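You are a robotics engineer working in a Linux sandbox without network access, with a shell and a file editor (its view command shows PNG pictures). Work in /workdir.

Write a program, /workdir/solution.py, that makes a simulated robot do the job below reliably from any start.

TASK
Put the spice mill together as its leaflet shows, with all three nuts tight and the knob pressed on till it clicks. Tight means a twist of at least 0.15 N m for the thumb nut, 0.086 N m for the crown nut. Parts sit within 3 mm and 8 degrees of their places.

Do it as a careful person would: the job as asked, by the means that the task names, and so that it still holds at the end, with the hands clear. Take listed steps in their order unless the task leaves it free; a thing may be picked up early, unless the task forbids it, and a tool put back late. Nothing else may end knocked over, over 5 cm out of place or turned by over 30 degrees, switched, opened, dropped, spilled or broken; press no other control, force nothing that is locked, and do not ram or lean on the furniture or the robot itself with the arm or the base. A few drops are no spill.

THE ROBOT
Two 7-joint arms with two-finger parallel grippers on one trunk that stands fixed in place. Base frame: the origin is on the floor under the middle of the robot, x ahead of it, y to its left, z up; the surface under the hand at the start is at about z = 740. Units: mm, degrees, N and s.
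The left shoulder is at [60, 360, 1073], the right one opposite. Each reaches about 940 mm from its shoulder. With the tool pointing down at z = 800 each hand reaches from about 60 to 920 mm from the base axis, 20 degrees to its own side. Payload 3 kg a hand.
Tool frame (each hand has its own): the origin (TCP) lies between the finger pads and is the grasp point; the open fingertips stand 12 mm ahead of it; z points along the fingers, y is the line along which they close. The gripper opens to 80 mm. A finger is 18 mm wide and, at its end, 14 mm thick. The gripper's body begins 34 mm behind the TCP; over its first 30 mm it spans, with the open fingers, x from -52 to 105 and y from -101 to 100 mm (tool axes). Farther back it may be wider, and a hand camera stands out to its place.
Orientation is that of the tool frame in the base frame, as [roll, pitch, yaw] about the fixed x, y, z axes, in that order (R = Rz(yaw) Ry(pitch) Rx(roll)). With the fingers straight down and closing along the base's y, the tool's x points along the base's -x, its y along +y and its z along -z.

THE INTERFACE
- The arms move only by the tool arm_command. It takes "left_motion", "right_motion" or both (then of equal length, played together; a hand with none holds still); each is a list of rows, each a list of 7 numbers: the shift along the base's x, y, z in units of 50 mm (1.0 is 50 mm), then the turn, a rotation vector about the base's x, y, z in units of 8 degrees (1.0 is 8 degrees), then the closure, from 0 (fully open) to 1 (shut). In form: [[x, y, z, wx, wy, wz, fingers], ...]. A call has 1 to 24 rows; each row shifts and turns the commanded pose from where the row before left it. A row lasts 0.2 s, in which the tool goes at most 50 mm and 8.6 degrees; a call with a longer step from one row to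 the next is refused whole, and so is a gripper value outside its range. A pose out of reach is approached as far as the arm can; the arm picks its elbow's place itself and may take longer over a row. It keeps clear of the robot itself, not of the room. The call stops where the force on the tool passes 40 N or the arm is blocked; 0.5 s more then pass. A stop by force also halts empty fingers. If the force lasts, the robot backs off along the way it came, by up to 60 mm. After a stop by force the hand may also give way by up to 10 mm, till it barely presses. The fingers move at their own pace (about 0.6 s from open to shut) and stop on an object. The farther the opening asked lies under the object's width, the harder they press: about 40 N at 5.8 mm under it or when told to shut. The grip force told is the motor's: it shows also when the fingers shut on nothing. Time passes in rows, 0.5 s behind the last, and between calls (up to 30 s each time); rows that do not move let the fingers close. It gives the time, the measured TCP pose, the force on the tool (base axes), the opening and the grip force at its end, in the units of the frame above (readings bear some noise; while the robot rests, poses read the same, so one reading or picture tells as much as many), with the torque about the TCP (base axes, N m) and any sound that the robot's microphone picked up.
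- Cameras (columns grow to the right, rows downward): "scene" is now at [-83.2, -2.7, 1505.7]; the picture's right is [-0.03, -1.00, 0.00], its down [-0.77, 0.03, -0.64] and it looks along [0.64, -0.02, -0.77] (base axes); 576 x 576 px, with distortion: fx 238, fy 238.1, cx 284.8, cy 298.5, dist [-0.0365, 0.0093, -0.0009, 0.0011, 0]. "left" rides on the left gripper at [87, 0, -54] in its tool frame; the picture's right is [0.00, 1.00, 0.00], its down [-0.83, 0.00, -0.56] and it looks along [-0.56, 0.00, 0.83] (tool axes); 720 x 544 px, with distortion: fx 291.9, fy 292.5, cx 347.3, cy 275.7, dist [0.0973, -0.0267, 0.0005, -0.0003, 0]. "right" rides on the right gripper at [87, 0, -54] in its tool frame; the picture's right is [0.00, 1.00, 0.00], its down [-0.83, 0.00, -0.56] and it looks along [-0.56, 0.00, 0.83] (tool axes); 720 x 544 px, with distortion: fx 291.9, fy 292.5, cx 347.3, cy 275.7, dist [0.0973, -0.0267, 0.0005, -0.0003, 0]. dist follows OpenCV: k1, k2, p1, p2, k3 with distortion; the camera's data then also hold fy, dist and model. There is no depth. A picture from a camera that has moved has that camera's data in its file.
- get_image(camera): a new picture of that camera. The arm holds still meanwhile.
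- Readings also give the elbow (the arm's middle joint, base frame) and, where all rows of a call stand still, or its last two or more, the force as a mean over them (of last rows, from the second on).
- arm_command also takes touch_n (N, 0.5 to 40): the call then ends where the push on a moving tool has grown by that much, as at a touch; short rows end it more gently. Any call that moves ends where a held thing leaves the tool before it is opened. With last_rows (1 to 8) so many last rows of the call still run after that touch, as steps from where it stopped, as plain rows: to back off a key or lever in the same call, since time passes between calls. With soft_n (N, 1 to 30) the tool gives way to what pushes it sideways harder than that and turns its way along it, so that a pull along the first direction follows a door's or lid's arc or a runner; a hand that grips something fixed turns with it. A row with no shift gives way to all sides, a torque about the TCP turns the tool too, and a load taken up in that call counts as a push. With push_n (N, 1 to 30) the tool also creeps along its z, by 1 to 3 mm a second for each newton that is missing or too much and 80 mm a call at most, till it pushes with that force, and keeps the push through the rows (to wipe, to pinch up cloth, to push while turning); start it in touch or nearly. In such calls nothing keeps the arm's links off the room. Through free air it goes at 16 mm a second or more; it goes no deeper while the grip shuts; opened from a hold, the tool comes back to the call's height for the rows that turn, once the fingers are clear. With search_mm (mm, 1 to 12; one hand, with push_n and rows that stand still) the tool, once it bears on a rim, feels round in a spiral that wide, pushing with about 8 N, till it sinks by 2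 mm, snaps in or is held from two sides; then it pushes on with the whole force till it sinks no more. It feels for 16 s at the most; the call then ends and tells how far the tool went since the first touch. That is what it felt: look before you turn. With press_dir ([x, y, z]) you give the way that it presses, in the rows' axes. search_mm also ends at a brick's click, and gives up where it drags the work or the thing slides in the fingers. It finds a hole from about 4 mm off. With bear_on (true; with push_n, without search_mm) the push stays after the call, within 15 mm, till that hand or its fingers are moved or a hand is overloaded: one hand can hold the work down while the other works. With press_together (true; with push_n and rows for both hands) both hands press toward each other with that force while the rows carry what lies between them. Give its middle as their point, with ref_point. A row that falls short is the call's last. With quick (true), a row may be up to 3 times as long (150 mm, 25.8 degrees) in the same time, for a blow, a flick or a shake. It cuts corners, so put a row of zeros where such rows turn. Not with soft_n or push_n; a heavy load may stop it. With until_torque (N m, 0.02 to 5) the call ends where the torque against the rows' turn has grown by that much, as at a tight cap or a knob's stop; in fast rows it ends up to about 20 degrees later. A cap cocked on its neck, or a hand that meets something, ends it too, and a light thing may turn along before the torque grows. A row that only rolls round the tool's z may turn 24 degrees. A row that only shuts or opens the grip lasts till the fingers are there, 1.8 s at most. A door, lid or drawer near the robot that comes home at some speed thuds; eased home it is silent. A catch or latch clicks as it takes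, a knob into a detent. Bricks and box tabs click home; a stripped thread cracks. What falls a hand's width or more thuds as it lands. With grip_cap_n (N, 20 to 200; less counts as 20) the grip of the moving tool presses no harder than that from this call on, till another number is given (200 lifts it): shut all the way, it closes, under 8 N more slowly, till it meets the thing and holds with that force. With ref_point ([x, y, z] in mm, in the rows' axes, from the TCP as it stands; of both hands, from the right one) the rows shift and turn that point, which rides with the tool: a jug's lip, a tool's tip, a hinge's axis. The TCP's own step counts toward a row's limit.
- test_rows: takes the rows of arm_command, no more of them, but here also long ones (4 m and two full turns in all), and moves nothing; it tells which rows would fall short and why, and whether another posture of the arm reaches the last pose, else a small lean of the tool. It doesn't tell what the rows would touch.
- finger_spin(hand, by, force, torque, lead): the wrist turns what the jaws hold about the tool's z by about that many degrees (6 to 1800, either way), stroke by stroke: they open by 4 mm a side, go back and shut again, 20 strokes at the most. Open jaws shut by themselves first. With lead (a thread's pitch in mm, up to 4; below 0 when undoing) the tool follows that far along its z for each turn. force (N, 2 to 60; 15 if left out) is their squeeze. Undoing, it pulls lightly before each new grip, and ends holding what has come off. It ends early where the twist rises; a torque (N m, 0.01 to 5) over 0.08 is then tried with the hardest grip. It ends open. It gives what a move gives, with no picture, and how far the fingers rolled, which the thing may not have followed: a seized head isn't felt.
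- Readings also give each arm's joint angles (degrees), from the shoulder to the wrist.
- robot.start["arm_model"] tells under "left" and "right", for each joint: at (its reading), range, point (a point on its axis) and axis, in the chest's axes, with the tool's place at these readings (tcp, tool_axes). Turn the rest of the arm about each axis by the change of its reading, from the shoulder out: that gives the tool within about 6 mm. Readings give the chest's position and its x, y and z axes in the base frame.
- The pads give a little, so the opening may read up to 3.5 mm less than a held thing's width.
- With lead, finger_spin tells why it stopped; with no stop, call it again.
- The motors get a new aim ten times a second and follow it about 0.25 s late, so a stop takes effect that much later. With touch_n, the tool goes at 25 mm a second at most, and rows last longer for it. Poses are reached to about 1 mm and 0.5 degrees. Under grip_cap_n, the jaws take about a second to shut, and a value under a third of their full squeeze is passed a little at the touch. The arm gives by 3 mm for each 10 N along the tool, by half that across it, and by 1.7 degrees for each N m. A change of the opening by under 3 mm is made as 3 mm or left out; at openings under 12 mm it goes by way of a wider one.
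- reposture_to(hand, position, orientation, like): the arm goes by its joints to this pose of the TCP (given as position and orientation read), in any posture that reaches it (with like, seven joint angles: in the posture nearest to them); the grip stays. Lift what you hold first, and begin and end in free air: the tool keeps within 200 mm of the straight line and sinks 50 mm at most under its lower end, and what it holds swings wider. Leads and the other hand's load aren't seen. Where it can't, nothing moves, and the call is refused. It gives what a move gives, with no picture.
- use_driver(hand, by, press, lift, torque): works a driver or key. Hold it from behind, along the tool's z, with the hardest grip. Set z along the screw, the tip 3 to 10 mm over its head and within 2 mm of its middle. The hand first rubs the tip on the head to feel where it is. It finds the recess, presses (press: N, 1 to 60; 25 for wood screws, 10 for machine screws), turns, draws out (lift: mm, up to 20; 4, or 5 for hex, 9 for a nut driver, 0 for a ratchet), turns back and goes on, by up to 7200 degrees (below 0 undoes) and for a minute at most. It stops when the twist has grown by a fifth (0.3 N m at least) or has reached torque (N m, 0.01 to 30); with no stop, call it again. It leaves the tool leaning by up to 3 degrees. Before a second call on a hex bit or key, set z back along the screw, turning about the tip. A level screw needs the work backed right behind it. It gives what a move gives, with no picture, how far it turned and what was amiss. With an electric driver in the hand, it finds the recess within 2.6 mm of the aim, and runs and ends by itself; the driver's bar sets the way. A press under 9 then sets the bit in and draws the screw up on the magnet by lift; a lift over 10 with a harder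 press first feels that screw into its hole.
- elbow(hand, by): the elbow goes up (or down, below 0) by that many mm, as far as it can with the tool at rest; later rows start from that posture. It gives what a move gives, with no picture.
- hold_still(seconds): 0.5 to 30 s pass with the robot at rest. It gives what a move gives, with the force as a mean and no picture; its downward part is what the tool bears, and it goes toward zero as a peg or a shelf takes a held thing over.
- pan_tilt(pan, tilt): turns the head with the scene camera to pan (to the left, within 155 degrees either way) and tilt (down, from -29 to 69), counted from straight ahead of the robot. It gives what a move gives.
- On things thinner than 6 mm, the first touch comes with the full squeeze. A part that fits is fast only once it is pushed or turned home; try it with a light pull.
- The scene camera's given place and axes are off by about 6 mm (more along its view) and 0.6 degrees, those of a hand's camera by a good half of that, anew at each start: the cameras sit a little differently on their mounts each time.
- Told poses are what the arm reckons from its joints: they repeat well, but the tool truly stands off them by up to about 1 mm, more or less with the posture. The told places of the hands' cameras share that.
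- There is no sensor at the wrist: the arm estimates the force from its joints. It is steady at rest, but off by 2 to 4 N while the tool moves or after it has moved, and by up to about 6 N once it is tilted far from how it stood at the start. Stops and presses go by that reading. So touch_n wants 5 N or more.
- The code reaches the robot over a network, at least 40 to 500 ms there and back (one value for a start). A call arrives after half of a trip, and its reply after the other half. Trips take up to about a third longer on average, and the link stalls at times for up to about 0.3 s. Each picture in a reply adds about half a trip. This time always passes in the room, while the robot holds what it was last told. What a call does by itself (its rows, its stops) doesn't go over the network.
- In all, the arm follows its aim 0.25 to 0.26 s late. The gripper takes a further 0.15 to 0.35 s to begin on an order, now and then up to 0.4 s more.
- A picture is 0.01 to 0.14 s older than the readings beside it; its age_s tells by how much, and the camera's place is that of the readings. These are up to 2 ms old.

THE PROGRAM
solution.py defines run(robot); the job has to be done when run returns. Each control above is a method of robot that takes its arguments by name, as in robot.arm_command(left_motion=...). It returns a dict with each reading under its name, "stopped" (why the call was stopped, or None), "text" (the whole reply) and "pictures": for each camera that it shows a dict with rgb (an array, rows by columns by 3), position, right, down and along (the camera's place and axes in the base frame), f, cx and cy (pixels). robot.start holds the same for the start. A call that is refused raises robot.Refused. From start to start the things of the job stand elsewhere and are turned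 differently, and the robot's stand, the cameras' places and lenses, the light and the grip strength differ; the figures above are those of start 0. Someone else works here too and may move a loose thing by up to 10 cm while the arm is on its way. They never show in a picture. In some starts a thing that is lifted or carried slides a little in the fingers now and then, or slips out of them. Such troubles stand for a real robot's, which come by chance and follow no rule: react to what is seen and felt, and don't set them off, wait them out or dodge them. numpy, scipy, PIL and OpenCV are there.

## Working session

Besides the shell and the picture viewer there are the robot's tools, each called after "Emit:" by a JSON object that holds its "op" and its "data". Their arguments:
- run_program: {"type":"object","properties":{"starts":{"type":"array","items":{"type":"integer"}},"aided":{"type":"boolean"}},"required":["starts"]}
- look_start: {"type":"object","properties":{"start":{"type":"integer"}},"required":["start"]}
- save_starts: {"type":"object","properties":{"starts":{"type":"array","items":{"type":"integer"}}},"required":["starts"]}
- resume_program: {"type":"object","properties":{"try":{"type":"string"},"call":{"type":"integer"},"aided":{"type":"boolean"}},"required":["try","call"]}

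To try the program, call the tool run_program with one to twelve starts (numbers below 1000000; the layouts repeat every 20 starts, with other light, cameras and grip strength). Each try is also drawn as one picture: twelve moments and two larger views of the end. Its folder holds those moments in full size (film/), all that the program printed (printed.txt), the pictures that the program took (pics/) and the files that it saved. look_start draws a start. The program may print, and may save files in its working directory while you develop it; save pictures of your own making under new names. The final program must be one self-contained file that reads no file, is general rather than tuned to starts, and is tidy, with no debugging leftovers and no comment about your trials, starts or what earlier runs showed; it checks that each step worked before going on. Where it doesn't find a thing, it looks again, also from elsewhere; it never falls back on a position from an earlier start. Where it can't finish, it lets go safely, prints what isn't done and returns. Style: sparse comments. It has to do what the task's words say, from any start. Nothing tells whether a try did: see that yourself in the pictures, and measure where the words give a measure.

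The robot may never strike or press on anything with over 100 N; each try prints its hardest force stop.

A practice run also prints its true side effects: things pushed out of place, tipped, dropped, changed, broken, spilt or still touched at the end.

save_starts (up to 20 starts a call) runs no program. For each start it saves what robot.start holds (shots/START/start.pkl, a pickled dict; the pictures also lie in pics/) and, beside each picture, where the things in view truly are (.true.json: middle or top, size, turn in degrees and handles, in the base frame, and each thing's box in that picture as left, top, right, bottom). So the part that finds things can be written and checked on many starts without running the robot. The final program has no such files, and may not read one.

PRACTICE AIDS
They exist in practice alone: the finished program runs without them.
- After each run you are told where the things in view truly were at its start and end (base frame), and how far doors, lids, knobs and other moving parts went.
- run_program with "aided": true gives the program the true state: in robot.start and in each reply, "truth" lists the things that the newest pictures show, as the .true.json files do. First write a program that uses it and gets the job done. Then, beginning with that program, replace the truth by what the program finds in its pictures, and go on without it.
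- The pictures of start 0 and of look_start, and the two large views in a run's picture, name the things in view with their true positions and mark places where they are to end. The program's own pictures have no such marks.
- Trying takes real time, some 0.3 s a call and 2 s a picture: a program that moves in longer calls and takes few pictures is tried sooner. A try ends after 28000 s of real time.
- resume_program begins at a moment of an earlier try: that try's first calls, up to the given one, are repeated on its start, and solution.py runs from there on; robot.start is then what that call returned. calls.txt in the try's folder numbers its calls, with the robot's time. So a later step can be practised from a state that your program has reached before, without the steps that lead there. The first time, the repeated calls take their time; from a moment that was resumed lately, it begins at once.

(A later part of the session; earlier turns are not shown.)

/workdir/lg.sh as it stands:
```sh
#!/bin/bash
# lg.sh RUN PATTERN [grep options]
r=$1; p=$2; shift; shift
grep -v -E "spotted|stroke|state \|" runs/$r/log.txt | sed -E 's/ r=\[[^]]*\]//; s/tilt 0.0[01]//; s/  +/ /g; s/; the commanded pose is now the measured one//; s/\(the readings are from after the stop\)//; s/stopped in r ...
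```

View /workdir/start0/pics/000_scene.png

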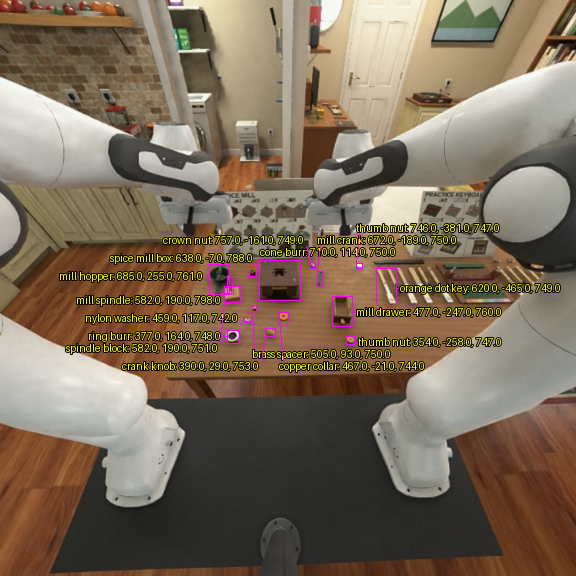

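View /workdir/pics/lay.png

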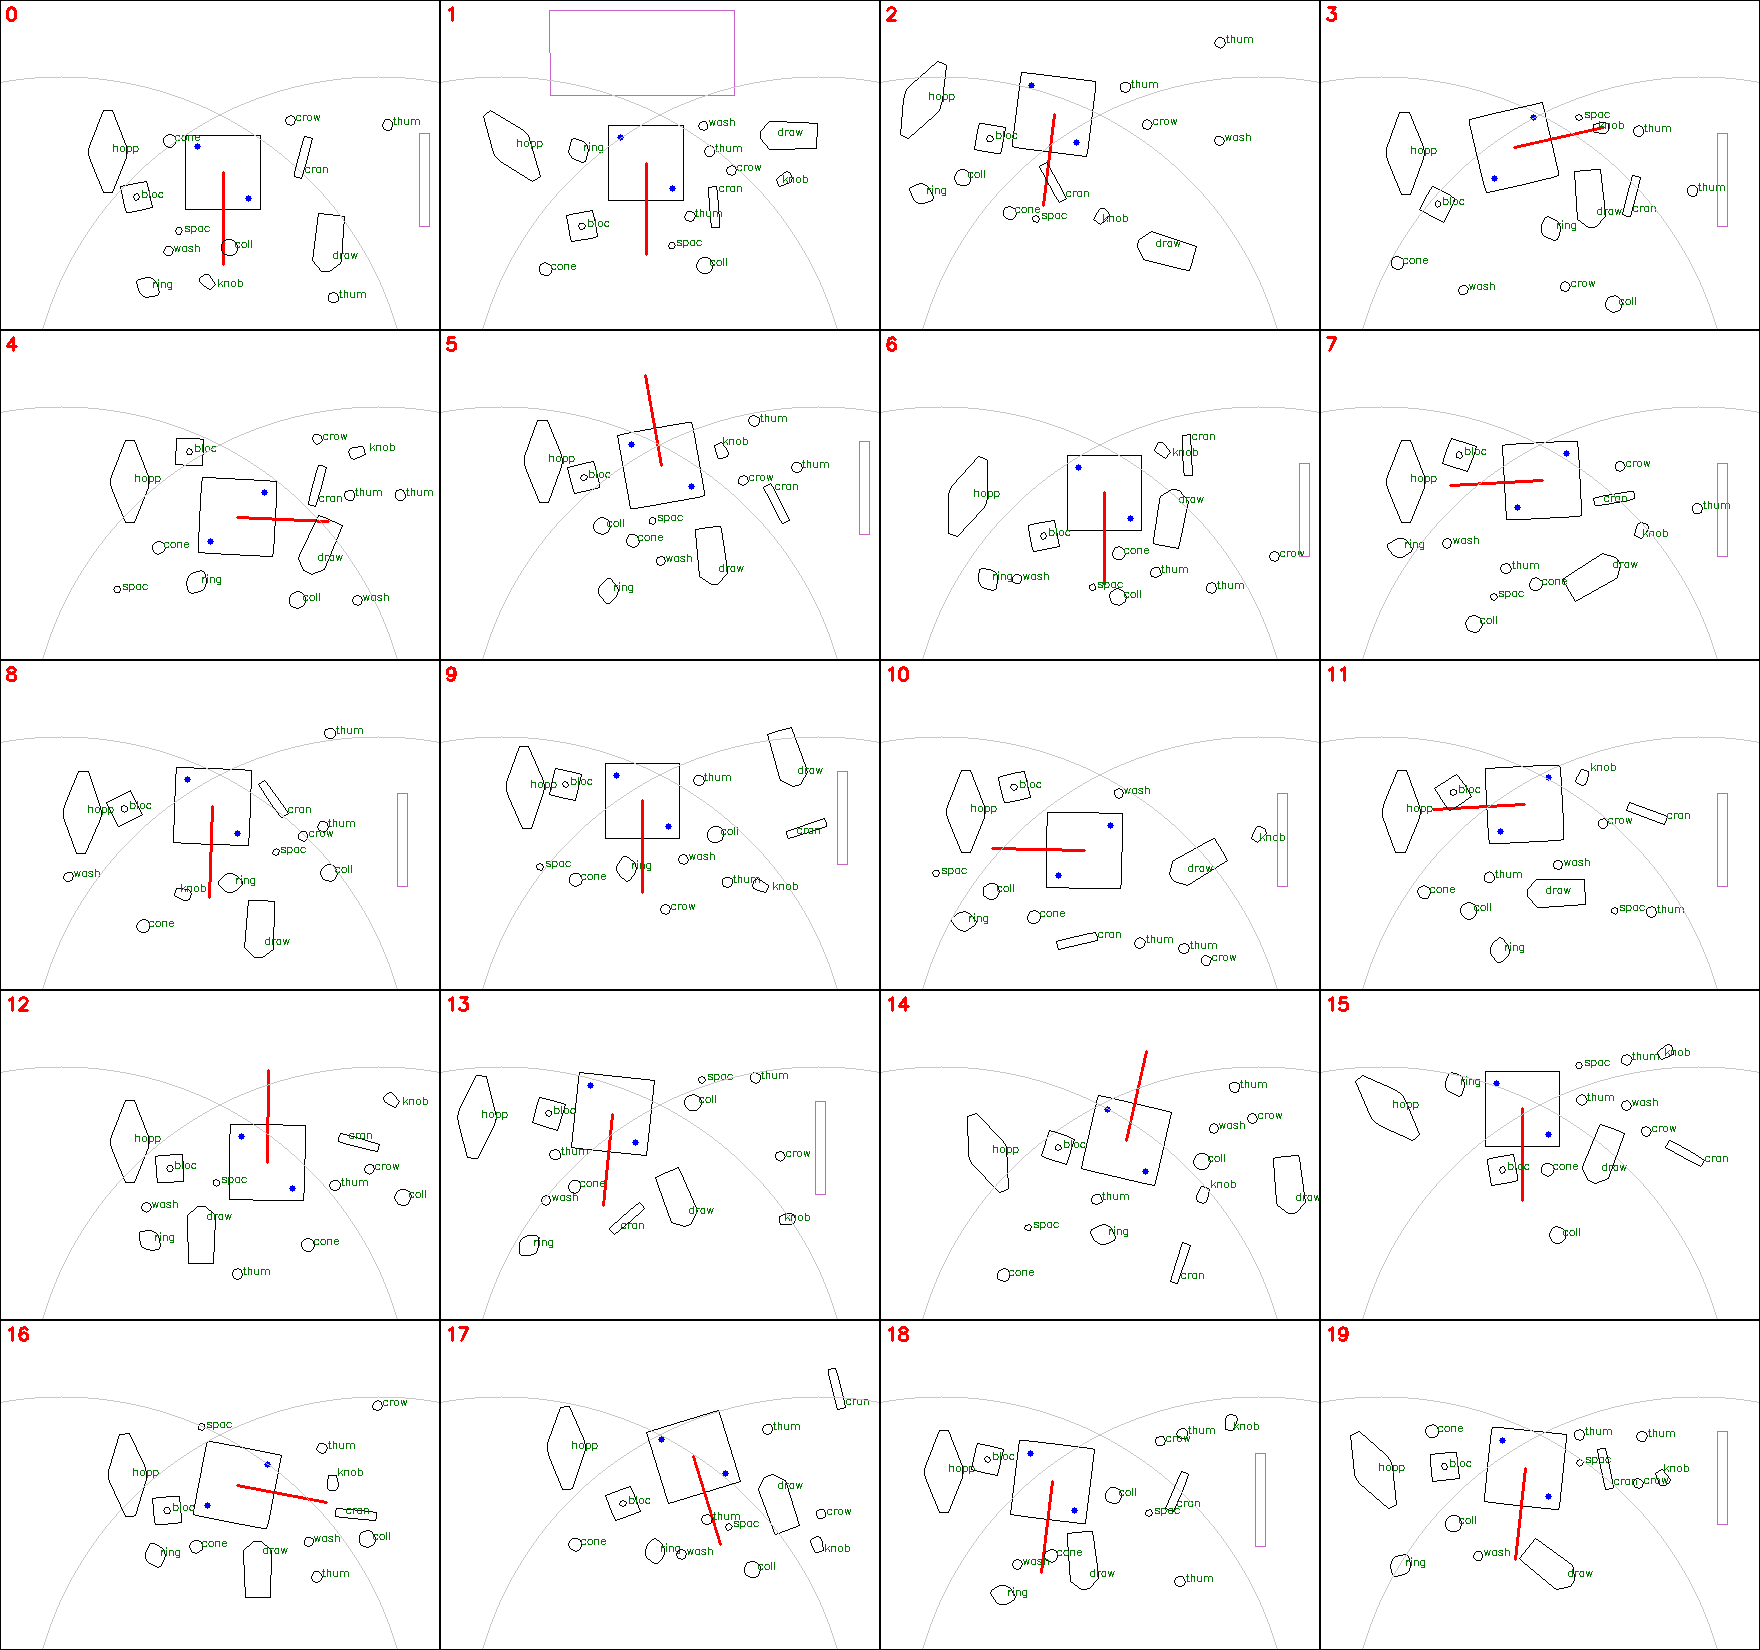

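```bash
cd /workdir && W=170 ./lg.sh 027_start0 "." | head -170
```

```text
#0 c35 box box [638.15 -7.98 -0.30 yaw -90.30 ] d=[-0.17 -0.09 0.21] s=0.77 ERR [ 0.2 -1. -0.3] true yaw -90.0 tilt 0
#1 c40 box box [638.32 -7.94 -0.35 yaw -90.30 ] d=[ 0.18 0.04 -0.06] s=0.85 ERR [ 0.3 -0.9 -0.4] true yaw -90.0 tilt 0
 c45 spread right p=[638.6 -7.4 82.4] F=[ 1.2 -0.9 1. ] w=17.6 
 c46 EVENT stopped in row 7 (right hand): the force on the tool passed its limit at 40 N  ['stops so far: 1, the hardest at 40 N']
 c46 dragged 7 right p=[627.5 -26.9 84.5] F=[-0.2 0.9 1. ] w=17.3 stopped in row 7 (right hand): the force on the tool passed its limit 
!!! TROUBLE drag_box:1425 < place_box:1307 < insert_drawer:1604 < work:1820 the box did not slide
#2 c86 box box [627.28 -25.87 -0.29 yaw -87.16 ] d=[-0.72 0.13 -0.29] s=0.77 ERR [ 0.3 -0.9 -0.3] true yaw -87.0 tilt 0
#3 c90 box box [627.54 -25.72 -0.86 yaw -87.19 ] d=[ 0.26 0.14 -0.57] s=0.87 ERR [ 0.5 -0.7 -0.9] true yaw -87.0 tilt 0
 c96 spread right p=[628. -24.8 82.6] F=[-1.8 1. -0.1] w=17.6 
 c97 dragged 4 right p=[627.7 -52.4 83.6] F=[-2.3 6.2 -2.6] w=15.8 
#4 c104 box box [628.03 -52.22 -0.41 yaw -86.78 ] d=[0.33 0.18 0.45] s=0.88 ERR [ 0. -0.2 -0.4] true yaw -87.0 tilt 0
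#5 c108 box box [627.95 -52.12 -0.56 yaw -86.69 ] d=[-0.08 0.1 -0.15] s=0.87 ERR [-0.1 -0.1 -0.6] true yaw -87.0 tilt 0
 c113 spread right p=[628.1 -51.4 83. ] F=[-2.2 -0.7 0.9] w=18.0 
 c114 dragged 2 right p=[638.1 -52.4 82.8] F=[-3.3 -1.9 -2.1] w=17.3 
#6 c121 box box [638.48 -51.94 -0.57 yaw -83.29 ] d=[ 0.38 0.46 -0.02] s=0.88 ERR [ 0.5 -0.9 -0.6] true yaw -83.0 tilt 0
#7 c125 box box [638.61 -51.81 -0.87 yaw -83.22 ] d=[ 0.14 0.13 -0.3 ] s=0.87 ERR [ 0.6 -0.8 -0.9] true yaw -83.0 tilt 0
 c130 spread right p=[639. -50.8 82.3] F=[-2.8 1.7 3.4] w=17.3 
 c131 dragged 3 right p=[629.4 -66.6 83.7] F=[0.5 9. 1. ] w=17.6 
#8 c138 box box [629.83 -68.37 -0.58 yaw -82.91 ] d=[ 0.43 -1.77 0.3 ] s=0.90 ERR [ 0.8 -0.4 -0.6] true yaw -83.0 tilt 0
#9 c142 found drawer [441.29 -244.05 0.27 yaw -95.86 ] d=[-0.27 0.28 -0.1 ] s=0.51 ERR [30.6 49.3 0. ] true yaw -97.0 tilt 0
!!! TROUBLE pick:1165 < fetch:1279 < insert_drawer:1607 < work:1820 the drawer is not in the fingers
#10 c184 box box [629.35 -68.37 -0.32 yaw -82.89 ] d=[-0.65 -0.37 -0.32] s=0.78 ERR [ 0.4 -0.4 -0.3] true yaw -83.0 tilt 0
#11 c188 found drawer [409.51 -268.88 0.60 yaw -95.34 ] d=[-0.28 0.44 0.13] s=0.81 ERR [-0.1 -0.2 0.4] true yaw -96.0 tilt 0
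#12 c196 held drawer [410.25 -268.77 -0.24 yaw -95.48 tilt 0.18] d=[ 0.7 -0.31 -0.84] s=0.59 ERR [ 0.5 -0.1 -0.4] true yaw -95.0 tilt 0
#13 c201 box box [629.86 -68.79 -0.55 yaw -82.87 ] d=[ 0.51 -0.42 -0.24] s=0.88 ERR [ 0.9 -0.8 -0.6] true yaw -83.0 tilt 0
#14 c201 held drawer [461.62 -74.33 182.52 yaw -152.50 tilt 0.43] d=[-0.55 0.82 0.25] s=0.62 ERR [-10.9 -19.9 1. ] true yaw -83.0 tilt 0
#15 c201 held drawer [454.69 -91.05 181.15 yaw -82.77 tilt 0.26] d=[ 0.4 -0.27 -0.85] s=0.63 ERR [ 0.8 -0.5 0. ] true yaw -83.0 tilt 0
#16 c210 box box [629.00 -68.36 0.01 yaw -82.74 ] d=[-0.86 0.43 0.57] s=0.79 ERR [ 0. -0.4 0. ] true yaw -83.0 tilt 0
 c212 drawer started False 1.6 0.78 right p=[475.7 -88.5 38.1] F=[ 0.3 1.3 -1. ] w=58.0 TOUCH 
#17 c218 box box [631.30 -68.42 -0.42 yaw -82.57 ] d=[ 0.73 -0.5 -0.43] s=0.89 ERR [ 0.3 -0.4 -0.4] true yaw -83.0 tilt 0
#18 c218 held drawer [462.84 -76.25 183.06 yaw -152.17 tilt 0.13] d=[-0.11 -0.14 0.28] s=0.63 ERR [-10.6 -21.6 -0.1] true yaw -83.0 tilt 0
#19 c218 held drawer [454.04 -91.30 182.88 yaw -82.66 tilt 0.34] d=[-1.05 -0.31 -0.12] s=0.55 ERR [-0.6 -0.8 -0.6] true yaw -83.0 tilt 0
#20 c227 box box [630.50 -68.08 0.03 yaw -82.44 ] d=[-0.8 0.33 0.45] s=0.80 ERR [-0.5 -0.1 0. ] true yaw -83.0 tilt 0
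 c229 drawer started True 0.0 0.83 right p=[491.3 -85.7 39.8] F=[ 0.3 0.3 -2.3] w=58.0 
=== done 0 the drawer call 236 t=420.9
#21 c240 box box [631.06 -68.31 -0.39 yaw -82.64 ] d=[ 0.54 -0.24 -0.58] s=0.91 ERR [ 0.1 -0.3 -0.4] true yaw -83.0 tilt 0
#22 c241 out drawer knob [509.08 -84.07 29.61 yaw -82.64 tilt 90.00] d=[-45.62 -5.89 -0. ] s=0.42 
#23 c250 box box [631.31 -68.29 -0.39 yaw -82.60 ] d=[0.25 0.02 0. ] s=0.89 ERR [ 0.3 -0.3 -0.4] true yaw -83.0 tilt 0
#24 c251 out drawer knob [553.96 -78.34 29.61 yaw -82.60 tilt 90.00] d=[-0.99 -0.13 -0. ] s=0.43 
=== done 1 shutting the drawer call 251 t=443.4
#25 c256 found spindle [581.73 189.12 6.58 yaw 3.46 ] d=[-0.13 -0.51 -0.15] s=0.80 ERR [-0.3 -0.9 0.1] true yaw -78.0 tilt 0
#26 c266 held spindle [581.07 188.19 6.47 yaw 3.45 tilt 2.21] d=[-0.22 -0.9 -0.11] s=0.71 ERR [ 0.1 0.2 -0.1] true yaw -77.0 tilt 0
#27 c271 box box [630.80 -68.31 -0.50 yaw -82.68 ] d=[-0.51 -0.01 -0.11] s=0.80 ERR [-0.2 -0.3 -0.5] true yaw -83.0 tilt 0
#28 c271 held spindle [630.84 -67.36 183.02 yaw 27.26 tilt 0.29] d=[-0.8 0.55 0.54] s=0.87 ERR [-0.4 0.7 0.5] true yaw 17.0 tilt 0
#29 c271 held spindle [629.70 -68.03 183.90 yaw 97.26 tilt 0.50] d=[-1.77 -0.49 1.12] s=0.82 ERR [-0.9 0. 1.4] true yaw 17.0 tilt 0
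 c278 sink 1.1 left p=[631.6 -67.4 123.3] F=[1.8 1.1 4.5] w=8.6 
#30 c283 seated spindle [630.73 -68.21 47.18 yaw 97.32 ] d=[-0.07 0.1 -0.31] s=0.62 ERR [-0.3 -0.2 -1.3] true yaw 18.0 tilt 0
=== done 2 the spindle call 283 t=486.4
#31 c287 found cone [710.45 113.57 -0.47 yaw 0.00 ] d=[ 0.23 -0.03 -0.43] s=0.63 ERR [ 0.7 -0.4 -0.5] true yaw 2.0 tilt 0
#32 c296 held cone [709.18 114.84 0.97 yaw 0.00 tilt 0.88] d=[-1.43 1.11 1.44] s=0.73 ERR [-0.4 0.7 1. ] true yaw 2.0 tilt 0
#33 c301 box box [630.99 -68.06 -0.32 yaw -82.74 ] d=[0.19 0.25 0.18] s=0.84 ERR [-0. -0.1 -0.3] true yaw -83.0 tilt 0
#34 c301 held cone [630.70 -67.15 183.20 yaw -62.40 tilt 0.53] d=[0.11 1.28 0.97] s=0.68 ERR [0.8 0.5 0.2] true yaw 9.0 tilt 0
#35 c301 held cone [629.82 -67.37 183.80 yaw 7.00 tilt 0.15] d=[-1.28 0.91 1.17] s=0.58 ERR [0.1 0.7 0.8] true yaw 9.0 tilt 0
 c304 sink -0.8 left p=[631. -67.8 119.6] F=[-2.8 -0.6 0.1] w=29.2 
#36 c309 seated cone [630.79 -67.79 66.65 yaw 7.26 ] d=[-0.19 0.28 0.47] s=0.60 ERR [ 0.1 -0.7 -0.4] true yaw 9.0 tilt 0
=== done 3 the cone burr call 309 t=519.4
#37 c313 found ring [376.92 163.51 -0.26 yaw 57.57 ] d=[-0.13 0.02 -0.13] s=0.82 ERR [-0.1 -0.5 -0.3] true yaw -123.0 tilt 0
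#38 c323 held ring [377.22 162.95 -0.16 yaw 59.11 tilt 0.11] d=[ 0.24 -0.6 0.1 ] s=0.85 ERR [ 0.2 -1. -0.2] true yaw -122.0 tilt 0
#39 c328 box box [630.78 -67.90 -0.27 yaw -82.67 ] d=[-0.21 0.16 0.05] s=0.87 ERR [-0.2 0.1 -0.3] true yaw -83.0 tilt 0
#40 c328 held ring [630.91 -67.32 182.70 yaw 25.49 tilt 0.40] d=[-0.05 0.53 0.56] s=0.80 ERR [-0.1 -0.4 0.7] true yaw -83.0 tilt 0
#41 c328 held ring [631.79 -67.84 182.32 yaw 95.45 tilt 0.21] d=[ 0.24 -0.14 -0.02] s=0.94 ERR [ 0.8 -0.8 0.3] true yaw -83.0 tilt 0
 c335 sink -0.9 left p=[630.6 -67.8 117.8] F=[-1.9 1.2 -1.8] w=44.3 
#42 c340 seated ring [630.65 -68.01 70.16 yaw 97.66 ] d=[-0.13 -0.1 0.43] s=0.51 ERR [-0.3 -1. 0.2] true yaw -82.0 tilt 0
=== done 4 the ring burr call 340 t=559.2
#43 c344 found spacer [505.18 92.21 -1.11 yaw -0.00 ] d=[ 0.05 -0.48 -0.3 ] s=0.66 ERR [ 0.2 -0.8 -1.1] true yaw 91.0 tilt 0
#44 c353 held spacer [506.06 90.56 -1.05 yaw 0.01 tilt 1.61] d=[ 0.9 -1.64 0.06] s=0.89 ERR [ 1.2 -2.7 -1.1] true yaw 99.0 tilt 0
#45 c358 box box [630.76 -68.14 -0.27 yaw -82.73 ] d=[-0.02 -0.24 0. ] s=0.79 ERR [-0.2 -0.1 -0.3] true yaw -83.0 tilt 0
#46 c358 held spacer [631.11 -67.97 182.56 yaw -47.77 tilt 2.72] d=[ 0.09 -0.01 0.17] s=0.88 ERR [ 0.9 -1.4 -0.5] true yaw 121.0 tilt 0
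#47 c358 held spacer [632.48 -69.12 182.17 yaw 22.20 tilt 0.89] d=[ 1.7 -1.42 -0.53] s=0.95 ERR [ 2.6 -2.2 -0.8] true yaw 121.0 tilt 0
 c365 sink 1.1 left p=[630.8 -68. 120.2] F=[-2.7 -1. 1.5] w=14.0 
#48 c370 seated spacer [630.96 -68.00 86.82 yaw 22.26 ] d=[0.2 0.16 0.59] s=0.50 ERR [-0. 0. -0.2] true yaw 127.0 tilt 0
=== done 5 the spacer call 370 t=595.8
#49 c374 found hopper [684.93 254.74 -0.42 yaw -0.05 ] d=[ 0.09 0.16 -0.46] s=0.83 ERR [-0.1 -0.3 -0.4] true yaw -135.0 tilt 0
#50 c379 held hopper [684.74 254.35 0.43 yaw -0.04 tilt 0.09] d=[-0.19 -0.12 0.85] s=0.61 ERR [-0.3 -0.7 0.4] true yaw -135.0 tilt 0
#51 c384 box box [630.80 -68.28 -0.09 yaw -82.73 ] d=[ 0.04 -0.14 0.17] s=0.81 ERR [-0.2 -0.3 -0.1] true yaw -83.0 tilt 0
#52 c384 held hopper [630.50 -68.80 183.60 yaw -17.65 tilt 0.42] d=[ 0.42 -0.32 0.92] s=0.53 ERR [-0.6 -0.7 0.6] true yaw -82.0 tilt 0
#53 c384 held hopper [630.25 -68.57 183.58 yaw 52.52 tilt 0.17] d=[-0.07 -0.49 0.9 ] s=0.60 ERR [-0.7 -0.6 0.6] true yaw -82.0 tilt 0
 c390 sink -0.2 left p=[630.5 -67.6 122. ] F=[-1.8 -0.6 -0.7] w=20.9 
#54 c395 seated hopper [630.71 -67.89 77.69 yaw 52.37 ] d=[-0.09 0.39 -0.21] s=0.70 ERR [-0.3 0.1 -0.3] true yaw -83.0 tilt 0
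=== done 6 the hopper call 395 t=628.5
#55 c400 found thumb nut [746.16 -381.85 -0.48 yaw -0.00 ] d=[ 0.25 -0.06 -0.41] s=0.91 ERR [ 0.5 -0.8 -0.5] true yaw 179.0 tilt 0
#56 c410 held thumb nut [746.04 -381.29 -0.56 yaw -0.02 tilt 1.60] d=[ 0.25 -0.08 -0.08] s=0.67 ERR [ 0.2 -0.4 -0.6] true yaw 179.0 tilt 0
#57 c415 box box [631.47 -67.92 -0.33 yaw -82.63 ] d=[ 0.67 0.36 -0.23] s=0.82 ERR [ 0.5 0.1 -0.3] true yaw -83.0 tilt 0
#58 c415 held thumb nut [582.13 -132.40 184.56 yaw -47.50 tilt 0.34] d=[0.46 0.01 0.34] s=0.94 ERR [ 1.4 -1.7 0.6] true yaw -159.0 tilt 0
#59 c415 held thumb nut [581.32 -131.20 183.84 yaw 22.00 tilt 0.25] d=[ 0.33 -0.14 0.52] s=0.90 ERR [ 0.7 -0.1 -0.2] true yaw -159.0 tilt 0
 c422 sink 0.2 right p=[ 580.9 -133.7 106.7] F=[-0.1 0.7 0.4] w=22.3 TOUCH 
=== done 7 the first thumb nut call 424 t=668.8
 c515 tight [-0.1 0.16 0.14 0.08 0.15 0.09 0.02 0.27 0.18 0.18 0.17 0.28 0.29] right p=[ 581. -134. 99.5] F=[ 2.3 -1. 1.4] w=24.1 
#60 c522 box box [630.93 -69.26 -0.48 yaw -82.68 ] d=[-0.54 -1.34 -0.16] s=0.82 ERR [-0.1 -0.3 -0.5] true yaw -83.0 tilt 0
#61 c522 seated thumb nut [580.39 -134.68 81.74 yaw 22.32 ] d=[-0.14 -0.16 0.93] s=0.82 ERR [-0.3 -0.5 -0.3] true yaw -170.0 tilt 0
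=== done 8 tightening the first thumb nut call 522 t=847.9
#62 c527 found thumb nut [353.64 -259.20 -0.64 yaw -0.00 ] d=[ 0.22 -0.15 -0.24] s=0.82 ERR [ 0. -1.2 -0.6] true yaw -119.0 tilt 0
#63 c534 held thumb nut [353.54 -258.09 0.33 yaw -0.01 tilt 2.35] d=[0. 1.11 0.97] s=0.61 ERR [-0.1 0.2 0.3] true yaw -110.0 tilt 0
#64 c539 box box [630.22 -69.51 -0.42 yaw -82.61 ] d=[-0.72 -0.25 0.06] s=0.73 ERR [-0.8 -0.5 -0.4] true yaw -83.0 tilt 0
#65 c539 held thumb nut [681.40 -3.99 183.13 yaw 32.00 tilt 0.18] d=[-0.83 0.49 0.97] s=0.80 ERR [-0.3 0.2 2.1] true yaw -149.0 tilt 0
#66 c539 held thumb nut [682.00 -4.74 181.45 yaw -37.50 tilt 0.74] d=[ 0.13 0.22 -2.02] s=0.83 ERR [ 0.2 -1. 0.4] true yaw -149.0 tilt 0
 c544 sink 2.0 left p=[680.5 -4.1 107.5] F=[-2.8 1.5 0.4] w=22.3 TOUCH 
=== done 9 the second thumb nut call 546 t=884.2
 c618 tight [0.29 0.51 0.52 0.53] left p=[680.1 -4.5 99.3] F=[-2. 0.6 -1.1] w=22.3 
#67 c625 box box [629.99 -68.66 -0.21 yaw -82.58 ] d=[-0.23 0.85 0.21] s=0.67 ERR [-1. -0.7 -0.2] true yaw -83.0 tilt 0
#68 c625 seated thumb nut [679.73 -3.20 81.77 yaw -37.58 ] d=[-0.54 0.12 0.68] s=0.68 ERR [-1. -0.4 -0.2] true yaw -174.0 tilt 0
=== done 10 tightening the second thumb nut call 625 t=1045.2
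#69 c629 found washer [458.86 116.90 0.66 yaw -0.00 ] d=[-0.43 1.13 0.39] s=0.88 ERR [-0.1 -0.1 1.2] true yaw -116.0 tilt 0
#70 c637 held washer [458.96 116.05 -0.04 yaw 0.01 tilt 0.89] d=[ 0.2 -0.79 -0.69] s=0.88 ERR [-0. -1. -0.5] true yaw -116.0 tilt 0
#71 c642 box box [630.37 -68.64 -0.34 yaw -82.64 ] d=[ 0.38 0.01 -0.12] s=0.82 ERR [-0.6 -0.6 -0.3] true yaw -83.0 tilt 0
#72 c642 held washer [629.93 -68.49 182.17 yaw -47.58 tilt 1.67] d=[0.11 0.46 0.21] s=0.87 ERR [-0.1 -0.6 0.7] true yaw -121.0 tilt 0
#73 c642 held washer [629.82 -68.97 181.64 yaw 22.22 tilt 1.74] d=[ 0.37 -0.43 -0.62] s=0.70 ERR [-0.1 -1. 0.1] true yaw -121.0 tilt 0
 c647 sink 0.8 left p=[630. -69.3 134.1] F=[-0.7 0.7 -0.3] w=20.5 TOUCH 
#74 c652 seated washer [630.36 -68.33 119.86 yaw 22.36 ] d=[-0.02 0.33 0.19] s=0.43 ERR [ 0.4 -0.3 0.4] true yaw -121.0 tilt 0
=== done 11 the washer call 652 t=1078.2
#75 c656 found collar [467.38 -22.11 -0.49 yaw 0.00 ] d=[ 0.05 -0.24 -0.16] s=0.81 ERR [ 0.4 -1.1 -0.5] true yaw -160.0 tilt 0
#76 c666 held collar [466.63 -21.27 0.53 yaw 0.01 tilt 1.14] d=[-0.92 0.68 1.02] s=0.61 ERR [-0.4 0.8 0.5] true yaw -156.0 tilt 0
#77 c671 box box [630.38 -68.53 -0.50 yaw -82.62 ] d=[ 0.01 0.11 -0.17] s=0.82 ERR [-0.6 -0.5 -0.5] true yaw -83.0 tilt 0
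#78 c671 held collar [631.23 -67.87 184.47 yaw -62.60 tilt 0.90] d=[0.02 0.92 0.96] s=0.86 ERR [0.2 1.1 0.5] true yaw -149.0 tilt 0
#79 c671 held collar [631.97 -69.54 182.78 yaw 7.20 tilt 0.32] d=[ 0.78 -0.63 -0.34] s=0.87 ERR [ 0.9 -0.5 -1.2] true yaw -149.0 tilt 0
 c675 sink -0.2 left p=[630.5 -68.5 137.6] F=[-1.3 0.5 1.3] w=34.6 TOUCH 
#80 c680 seated collar [630.00 -68.38 125.73 yaw 7.38 ] d=[-0.38 0.17 1.23] s=0.60 ERR [-0. -0.4 0.7] true yaw -149.0 tilt 0
=== done 12 the collar call 680 t=1112.3
#81 c684 box box [630.33 -68.65 -0.41 yaw -82.63 ] d=[-0.05 -0.12 0.1 ] s=0.82 ERR [-0.7 -0.7 -0.4] true yaw -83.0 tilt 0
#82 c684 square square [630.15 -68.49 48.17 yaw 110.05 ] d=[-0.18 0.17 0.58] s=0.64 
 c684 carry crank to [388.82 -62. ] pitch 0 right p=[ 430.3 -439.2 279.2] F=[ 0.3 0.8 -0.5] w=34.2 
#83 c689 found crank [637.32 -180.68 -0.92 yaw -14.38 ] d=[-0.26 0.11 0.22] s=0.79 ERR [ 0.2 -0.6 -0.9] true yaw -15.0 tilt 0
#84 c699 held crank [638.22 -179.00 -2.01 yaw -14.59 tilt 2.14] d=[ 0.5 1.79 -1.09] s=0.95 ERR [-1. 1.6 -2.1] true yaw -15.0 tilt 0
#85 c702 held crank [390.29 -59.88 43.66 yaw -29.74 tilt 0.16] d=[ 1.26 1.92 -1.82] s=0.79 ERR [-0.5 3.3 -2.2] true yaw -30.0 tilt 0
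#86 c711 found crank [390.15 -63.30 0.80 yaw -30.13 ] d=[ 1.33 -1.3 0.8 ] s=0.73 ERR [-0.7 -0.4 0.8] true yaw -30.0 tilt 0
#87 c717 held crank [392.16 -65.43 -1.85 yaw -29.63 tilt 1.03] d=[ 2.06 -2.04 -2.65] s=0.69 ERR [ 1.3 -2.1 -1.2] true yaw -30.0 tilt 0
#88 c722 box box [630.49 -68.62 -0.20 yaw -82.58 ] d=[0.16 0.03 0.2 ] s=0.86 ERR [-0.5 -0.6 -0.2] true yaw -83.0 tilt 0
#89 c722 held crank [621.63 -86.00 180.65 yaw -0.04 tilt 0.89] d=[ 2.2 -0.37 -2.48] s=0.65 ERR [13.5 18. -1.8] true yaw -70.0 tilt 0
#90 c722 held crank [631.84 -71.66 181.44 yaw -69.83 tilt 0.89] d=[ 0.6 -2.62 -2.19] s=0.78 ERR [ 0.2 -1.3 -1. ] true yaw -70.0 tilt 0
 c727 sink 0.8 left p=[636.6 -85.8 147.9] F=[-1.9 1.1 3.5] w=16.9 
#91 c736 box box [630.45 -68.37 -0.13 yaw -82.47 ] d=[-0.04 0.25 0.08] s=0.85 ERR [-0.6 -0.4 -0.1] true yaw -83.0 tilt 0
#92 c736 crank crank [629.70 -68.12 134.56 yaw -75.14 tilt 8.51] d=[-0.75 0.27 1.68] s=0.64 ERR [0.2 1. 0.1] true yaw -75.0 tilt 9
=== done 13 the crank call 736 t=1193.2
 c736 carry crown nut to [440. -20.] pitch 15 right p=[ 430.6 -439.5 280.3] F=[0.9 1.6 0.9] w=16.9 
#93 c741 found crown nut [756.59 -162.16 0.26 yaw 0.00 ] d=[0.31 0.06 0.27] s=0.84 ERR [-0.4 -1.2 0.8] true yaw -36.0 tilt 0
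#94 c746 held crown nut [757.24 -162.23 -0.21 yaw -0.02 tilt 3.43] d=[ 0.66 -0.06 -0.46] s=0.64 ERR [-0.3 -0.4 -0.7] true yaw -36.0 tilt 0
#95 c749 held crown nut [440.21 -20.56 46.40 yaw 119.65 tilt 4.81] d=[ 0.28 -0.71 1.44] s=0.74 ERR [ 0.8 -1.1 1.9] true yaw 83.0 tilt 0
 c749 SLID right p=[439.2 -19.1 62. ] F=[ 1.1 1.5 -0.1] w=22.0 
#96 c759 found crown nut [440.16 -20.74 -0.72 yaw 120.00 ] d=[ 0.16 -0.74 -0.72] s=0.67 ERR [-0.8 -0.7 -0.2] true yaw 84.0 tilt 0
#97 c769 held crown nut [441.93 -23.40 -1.87 yaw 119.99 tilt 3.55] d=[ 1.47 -2.83 -1.15] s=0.68 ERR [ 1.6 -2.9 -2.4] true yaw 84.0 tilt 0
#98 c774 box box [630.17 -68.87 0.11 yaw -82.64 ] d=[-0.28 -0.51 0.23] s=0.87 ERR [-0.8 -0.9 0.1] true yaw -83.0 tilt 0
#99 c774 held crown nut [630.18 -67.67 185.57 yaw -177.41 tilt 0.79] d=[-1.17 -0.26 2.38] s=0.72 ERR [ 0.1 -0.7 2.1] true yaw 76.0 tilt 0
#100 c774 held crown nut [631.41 -70.78 182.05 yaw 112.46 tilt 4.88] d=[ 1.02 -3.11 -0.83] s=0.73 ERR [ 1.1 -3.1 -1.5] true yaw 76.0 tilt 0
 c776 sink 1.2 left p=[630.7 -68.3 161.8] F=[-2.7 1.1 3. ] w=21.6 
#101 c781 seated crown nut [630.48 -68.72 146.69 yaw 112.36 ] d=[0.31 0.18 0.89] s=0.59 ERR [-0.5 -0.7 -0.8] true yaw 78.0 tilt 0
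=== done 14 the crown nut call 781 t=1264.0
#102 c785 box box [630.09 -68.99 0.10 yaw -82.62 ] d=[-0.08 -0.12 -0.01] s=0.86 ERR [-0.9 -1. 0.1] true yaw -83.0 tilt 0
#103 c785 crank crank [630.05 -68.73 134.56 yaw -75.55 tilt 7.64] d=[ 0.71 0.02 -0.22] s=0.51 ERR [-0.7 -0.6 0.7] true yaw -75.0 tilt 8
 c878 tight [0.31 0.3 0.28 0.29] left p=[630.7 -68. 157.1] F=[-1. 3.4 0.2] w=22.0 
#104 c889 box box [630.29 -68.69 -0.15 yaw -82.58 ] d=[ 0.2 0.3 -0.24] s=0.83 ERR [-0.7 -0.7 -0.1] true yaw -83.0 tilt 0
#105 c889 crank crank [629.97 -68.85 133.64 yaw -84.14 tilt 0.34] d=[-0.27 -0.41 -0.68] s=0.52 ERR [-0.3 0.3 0.4] true yaw -84.0 tilt 1
#106 c889 seated crown nut [630.39 -69.18 140.54 yaw 112.43 ] d=[ 0.11 -0.45 -0.62] s=0.58 ERR [-0.6 -0.2 -1. ] true yaw 55.0 tilt 1
=== done 15 tightening the crown nut call 889 t=1459.8
 c889 carry knob to [440. 0.] pitch 30 left p=[631. -70.2 195.5] F=[-2.4 -0.4 -0.5] w=32.8 
#107 c893 found knob [383.17 13.43 13.07 yaw -116.39 tilt 90.00] d=[ 0.42 -0.09 -0.21] s=0.61 ERR [ 0.5 -0.2 0.1] true yaw -136.0 tilt 90
#108 c903 held knob [383.44 12.95 12.22 yaw -115.32 tilt 87.44] d=[-0.25 -0.23 -0.85] s=0.56 ERR [-0.2 -0.7 -0. ] true yaw -33.0 tilt 90
#109 c906 held knob [442.74 -0.11 45.59 yaw -150.14 tilt 4.70] d=[2.1 1.14 0.52] s=0.67 ERR [0.5 0.2 0.5] true yaw -150.0 tilt 1
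#110 c914 found knob [440.46 -0.93 0.18 yaw -150.00 ] d=[ 0.46 -0.93 0.18] s=0.59 ERR [-0.5 0.1 0.2] true yaw -150.0 tilt 0
#111 c921 held knob [439.99 -1.34 0.54 yaw -150.00 tilt 0.92] d=[-0.16 -0.22 0.36] s=0.80 ERR [-0.1 -0.1 0.5] true yaw -150.0 tilt 0
#112 c926 box box [630.55 -68.56 -0.43 yaw -82.57 ] d=[ 0.27 0.13 -0.28] s=0.86 ERR [-0.4 -0.6 -0.4] true yaw -83.0 tilt 0
#113 c926 held knob [638.19 -141.82 183.65 yaw -102.89 tilt 1.40] d=[ 0.41 -0.13 0.57] s=0.64 ERR [-0.2 0.2 0.6] true yaw -173.0 tilt 0
#114 c926 held knob [638.25 -142.07 184.23 yaw -172.60 tilt 1.31] d=[0.01 0.13 1.25] s=0.73 ERR [0.2 0.3 1.2] true yaw -173.0 tilt 0
#115 c926 crank crank [630.73 -68.72 133.54 yaw -84.24 tilt 0.87] d=[0.5 0. 0.18] s=0.67 ERR [ 0.4 0.3 -0. ] true yaw -84.0 tilt 1
 c933 sink 12.2 left p=[ 638.3 -141. 181.6] F=[-1.3 0.7 0.1] w=24.8 TOUCH 
 c934 EVENT stopped in row 3 (left hand): it sank and bears again, or is held from two sides ['the left tool went since the first touch: [-2.8, 2.8, -10.5]', 'stops so fa
 c934 search 1.8 left p=[ 635.5 -138.6 171.2] F=[-3. 0.8 1.4] w=24.8 stopped in row 3 (left hand): it sank and bears again, or is held from ['the left tool went since the
 c935 sink 1.7 left p=[ 635.6 -138.7 171.1] F=[-3. 0.6 3.4] w=24.8 
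 c936 push 1.2 left p=[ 636. -139.1 170.6] F=[-3. 0.1 11.7] w=24.8 
 c937 push 0.7 left p=[ 636.4 -139.3 170.1] F=[-3.4 1.6 17.6] w=24.8 
 c938 EVENT ['heard: snap', 'stops so far: 1, the hardest at 40 N']
```

```bash
cd /workdir && for r in 028_start3 028_start7; do echo == $r; W=190 ./lg.sh $r "EVENT|TROUBLE|=== done" | cut -c1-190 | head -40; done; grep -c . runs/028_start*/log.txt
```

```text
== 028_start3
=== done 0 the drawer call 104 t=204.7
=== done 1 shutting the drawer call 119 t=232.6
=== done 2 the spindle call 153 t=306.5
!!! TROUBLE pick:1165 < fetch:1282 < bring:1469 < stack:1520 < <lambda>:1802 < work:1825 the hand met something at the cone
=== done 3 the cone burr call 228 t=451.3
=== done 4 the ring burr call 255 t=497.2
 c267 EVENT stopped in row 4 (right hand): the held thing left the tool ['heard: thud']
!!! TROUBLE travel:742 < two_looks:1135 < look_at_mill:1461 < bring:1471 < stack:1520 < <lambda>:1804 < work:1825 the right hand was stopped on its way: stopped in row 4 (right hand): the he
!!! TROUBLE pick:1157 < fetch:1282 < bring:1469 < stack:1520 < <lambda>:1804 < work:1825 the spacer is not where it was
!!! TROUBLE pick:1157 < fetch:1282 < bring:1469 < stack:1520 < <lambda>:1804 < work:1825 the spacer is not where it was
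!!! TROUBLE pick:1157 < fetch:1282 < bring:1469 < stack:1520 < <lambda>:1804 < work:1825 the spacer is not where it was
== 028_start7
 c62 EVENT stopped in row 4 (right hand): the force on the tool passed its limit at 40 N  ['stops so far: 1, the hardest at 40 N']
!!! TROUBLE drag_box:1430 < place_box:1310 < insert_drawer:1609 < work:1825 the box did not slide
 c109 EVENT stopped in row 2 (right hand): the force on the tool passed its limit at 40 N  ['stops so far: 2, the hardest at 40 N']
!!! TROUBLE drag_box:1430 < place_box:1310 < insert_drawer:1609 < work:1825 the box did not slide
!!! TROUBLE put_down:1202 < carry:1256 < place_box:1315 < insert_drawer:1609 < work:1825 the cone did not come down level
=== done 0 the drawer call 258 t=512.6
=== done 1 shutting the drawer call 273 t=537.2
=== done 2 the spindle call 305 t=586.0
=== done 3 the cone burr call 336 t=631.1
=== done 4 the ring burr call 367 t=675.0
=== done 5 the spacer call 395 t=716.8
 c410 EVENT stopped in row 3 (left hand): the held thing left the tool ['stops so far: 2, the hardest at 40 N']
!!! TROUBLE pick:1173 < fetch:1282 < bring:1469 < stack:1520 < <lambda>:1805 < work:1825 the hopper could not be lifted
=== done 6 the hopper call 481 t=864.3
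 c507 EVENT stopped in row 3 (right hand): it sank and bears again, or is held from two sides ['the right tool went since the first touch: [0.9, 1.0, -0.1]', 'stops so far: 2, the hardest at
=== done 7 the first thumb nut call 510 t=913.9
=== done 8 tightening the first thumb nut call 607 t=1111.0
=== done 9 the second thumb nut call 633 t=1151.1
=== done 10 tightening the second thumb nut call 727 t=1346.9
=== done 11 the washer call 749 t=1378.2
=== done 12 the collar call 777 t=1417.0
 c806 EVENT stopped in row 3 (right hand): it sank and bears again, or is held from two sides ['the right tool went since the first touch: [-0.4, 0.0, -6.6]', 'stops so far: 2, the hardest a
=== done 13 the crank call 817 t=1494.6
!!! TROUBLE sink:1494 < set_crown_nut:1717 < work:1825 the crown nut does not go down
runs/028_start1/log.txt:117
runs/028_start10/log.txt:7
runs/028_start11/log.txt:13
runs/028_start12/log.txt:136
runs/028_start2/log.txt:14
runs/028_start3/log.txt:128
runs/028_start4/log.txt:9
runs/028_start5/log.txt:8
runs/028_start6/log.txt:5
runs/028_start7/log.txt:279
runs/028_start8/log.txt:242
runs/028_start9/log.txt:15
```

```bash
cd /workdir && ls runs/028_start8/pics | head -30; cat runs/028_start8/pics/$(ls runs/028_start8/pics | grep json | sed -n 5p); echo; head -30 runs/028_start8/calls.txt | cut -c1-150; du -sh runs; df -h /workdir | tail -1; cat slides.py
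```

```text
000_left.json
000_left.png
000_right.json
000_right.png
000_scene.json
000_scene.png
003_left.json
003_left.png
006_left.json
006_left.png
008_left.json
008_left.png
010_left.json
010_left.png
014_right.json
014_right.png
016_right.json
016_right.png
019_right.json
019_right.png
021_right.json
021_right.png
024_right.json
024_right.png
026_right.json
026_right.png
029_right.json
029_right.png
031_right.json
031_right.png
{"position": [646.8, 330.7, 1070.5], "right": [0.0036, 1.0, -0.005], "down": [0.927, -0.0015, 0.3749], "along": [0.3749, -0.006, -0.927], "f": 291.9, "cx": 347.3, "cy": 275.7, "fy": 292.5, "dist": [0.0973, -0.0267, 0.0005, -0.0003, 0], "model": "radial", "age_s": 0.108}
1 2.4 s arm_command
2 4.2 s arm_command
3 4.2 s get_image
4 6.2 s arm_command
5 6.3 s get_image
6 8.5 s arm_command
7 8.6 s get_image
8 10.6 s arm_command
9 10.7 s get_image
10 13.5 s arm_command
11 15.3 s arm_command
12 15.3 s get_image
13 17.3 s arm_command
14 17.4 s get_image
15 19.7 s arm_command
16 19.8 s get_image
17 21.8 s arm_command
18 21.9 s get_image
19 26.7 s arm_command
20 26.8 s get_image
21 28.9 s arm_command
22 29.0 s get_image
23 32.2 s arm_command
24 32.3 s get_image
25 36.3 s arm_command
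26 36.4 s get_image
27 40.0 s arm_command
28 42.9 s arm_command
29 43.4 s get_image
30 46.2 s arm_command
1.5G	runs
/dev/vda        252G  3.5G   78G   5% /
import re,sys,glob,numpy as np
for f in sorted(sum([glob.glob(f'runs/{r}*/log.txt') for r in sys.argv[1:]],[])):
    L=[l for l in open(f) if ' held ' in l and 'ERR' in l]; out=[]
    for i,l in enumerate(L):
        c=l.split()[1]
        if i+1<len(L) and L[i+1].split()[1]==c: continue
        v=lambda k:np.array(re.search(k+r'\[([^]]*)\]',l).group(1).split(),float)
        e=v('d=')-v('ERR '); t=int(l.split()[-1]); n=re.search(r'held ([a-z ]+) \[',l).group(1)
        if np.linalg.norm(e)>2.2 or (2<t<80): out.append(f'{c} {n} {e.round(1)} t{t}')
    print(f.split('/')[1],len(L),'; '.join(o for o in out if 'drawer' not in o))
```

```bash
cd /workdir && A=255 W=220 ./lg.sh 028_start3 "." | head -20; grep spotted runs/028_start3/log.txt | grep spacer | cut -c1-200; grep -n "^26[0-9]" runs/028_start3/calls.txt; A=398 B=412 W=220 ./lg.sh 028_start7 "."; grep spotted runs/028_start7/log.txt | grep hopper | tail -1| cut -c1-200
```

```text
#34 c255 seated ring [644.12 63.39 69.85 yaw 95.74 ] d=[0.04 0.04 0.55] s=0.78 ERR [-0.9 -0.6 -0.1] true yaw 96.0 tilt 0
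=== done 4 the ring burr call 255 t=497.2
#35 c259 found spacer [762.90 -88.91 -0.78 yaw -0.00 ] d=[ 1.12 -0.21 0.02] s=0.71 ERR [-0.1 0.1 -0.8] true yaw 10.0 tilt 0
#36 c265 held spacer [765.19 -88.40 -2.34 yaw 0.00 tilt 2.29] d=[ 2.29 0.67 -1.56] s=0.86 ERR [ 2.6 -0.4 -2.3] true yaw 10.0 tilt 0
 c267 EVENT stopped in row 4 (right hand): the held thing left the tool ['heard: thud']
!!! TROUBLE travel:742 < two_looks:1135 < look_at_mill:1461 < bring:1471 < stack:1520 < <lambda>:1804 < work:1825 the right hand was stopped on its way: stopped in row 4 (right hand): the held thing left the tool
#37 c304 box box [645.19 62.87 0.23 yaw -84.33 ] d=[-0.81 -1.13 0.23] s=0.61 ERR [ 0.2 -0.1 0.2] true yaw -84.0 tilt 0
#38 c308 found spacer [766.77 -158.24 -1.86 yaw 0.00 ] d=[-1.09 3.07 -0.23] s=0.32 ERR [-7.2 4.8 1.1] true yaw 27.0 tilt 90
!!! TROUBLE pick:1157 < fetch:1282 < bring:1469 < stack:1520 < <lambda>:1804 < work:1825 the spacer is not where it was
#39 c343 box box [645.17 62.76 0.36 yaw -84.42 ] d=[-0.83 -1.24 0.36] s=0.60 ERR [ 0.2 -0.2 0.4] true yaw -84.0 tilt 0
#41 c347 found spacer [765.78 -161.51 -1.62 yaw -0.00 ] d=[-2.13 -1.04 -0.04] s=0.30 ERR [-8.2 1.5 1.4] true yaw 27.0 tilt 90
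!!! TROUBLE pick:1157 < fetch:1282 < bring:1469 < stack:1520 < <lambda>:1804 < work:1825 the spacer is not where it was
#42 c382 box box [645.17 62.86 0.13 yaw -84.37 ] d=[-0.83 0.86 0.13] s=0.62 ERR [ 0.2 -0.1 0.1] true yaw -84.0 tilt 0
#44 c386 found spacer [766.35 -158.06 -1.13 yaw 0.00 ] d=[-1.42 4.05 0.28] s=0.37 ERR [-7.6 4.9 1.9] true yaw 27.0 tilt 90
!!! TROUBLE pick:1157 < fetch:1282 < bring:1469 < stack:1520 < <lambda>:1804 < work:1825 the spacer is not where it was
#1 c35 spotted spacer [761.85 -88.48 -0.83 yaw -0.00 tilt 0.00] d=[-0.15 -0.48 -0.83] r=[ 0.  0. -0.] s=0.78 ERR [-1.2  0.5 -0.8] true yaw 10.0 tilt 0
#23 c197 spotted spacer [761.77 -88.70 -0.81 yaw -0.00 tilt 0.00] d=[-0.23 -0.7  -0.81] r=[ 0.  0. -0.] s=0.76 ERR [-1.2  0.3 -0.8] true yaw 10.0 tilt 0
#38 c304 spotted spacer [767.87 -161.30 -1.63 yaw -0.00 tilt 0.00] d=[-0.13  0.7  -1.63] r=[-0. -0. -0.] s=0.52 ERR [-6.1  1.7  1.4] true yaw 27.0 tilt 90
#40 c343 spotted spacer [767.90 -160.46 -1.58 yaw 0.00 tilt 0.00] d=[-0.1   1.54 -1.58] r=[ 0. -0.  0.] s=0.48 ERR [-6.1  2.5  1.4] true yaw 27.0 tilt 90
#43 c382 spotted spacer [767.77 -162.10 -1.41 yaw 0.00 tilt 0.00] d=[-0.23  1.9  -1.41] r=[-0.  0.  0.] s=0.46 ERR [-6.2  0.9  1.6] true yaw 27.0 tilt 90
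260:260 507.5 s arm_command
261:261 509.1 s arm_command
262:262 510.4 s arm_command
263:263 512.0 s arm_command
264:264 513.1 s arm_command
265:265 513.5 s get_image
266:266 515.2 s arm_command
267:267 517.1 s arm_command
268:268 518.5 s arm_command
269:269 519.6 s arm_command
#48 c399 found hopper [685.17 304.80 -0.02 yaw 0.04 ] d=[0.03 0.25 0.28] s=0.83 ERR [ 0.2 -0.2 -0. ] true yaw -135.0 tilt 0
#49 c409 held hopper [685.48 304.35 -0.15 yaw -0.06 tilt 0.21] d=[ 0.32 0.39 -0.14] s=0.62 ERR [ 0.4 -0.7 -0.2] true yaw -135.0 tilt 0
 c410 EVENT stopped in row 3 (left hand): the held thing left the tool ['stops so far: 2, the hardest at 40 N']
!!! TROUBLE pick:1173 < fetch:1282 < bring:1469 < stack:1520 < <lambda>:1805 < work:1825 the hopper could not be lifted
#51 c450 spotted hopper [688.34 287.05 -0.62 yaw -0.33 tilt 0.00] d=[ 0.34  1.05 -0.62] r=[ 0.   -0.   -0.33] s=0.92 ERR [ 0.3 -1.  -0.6] true yaw -135.0 tilt 0
```

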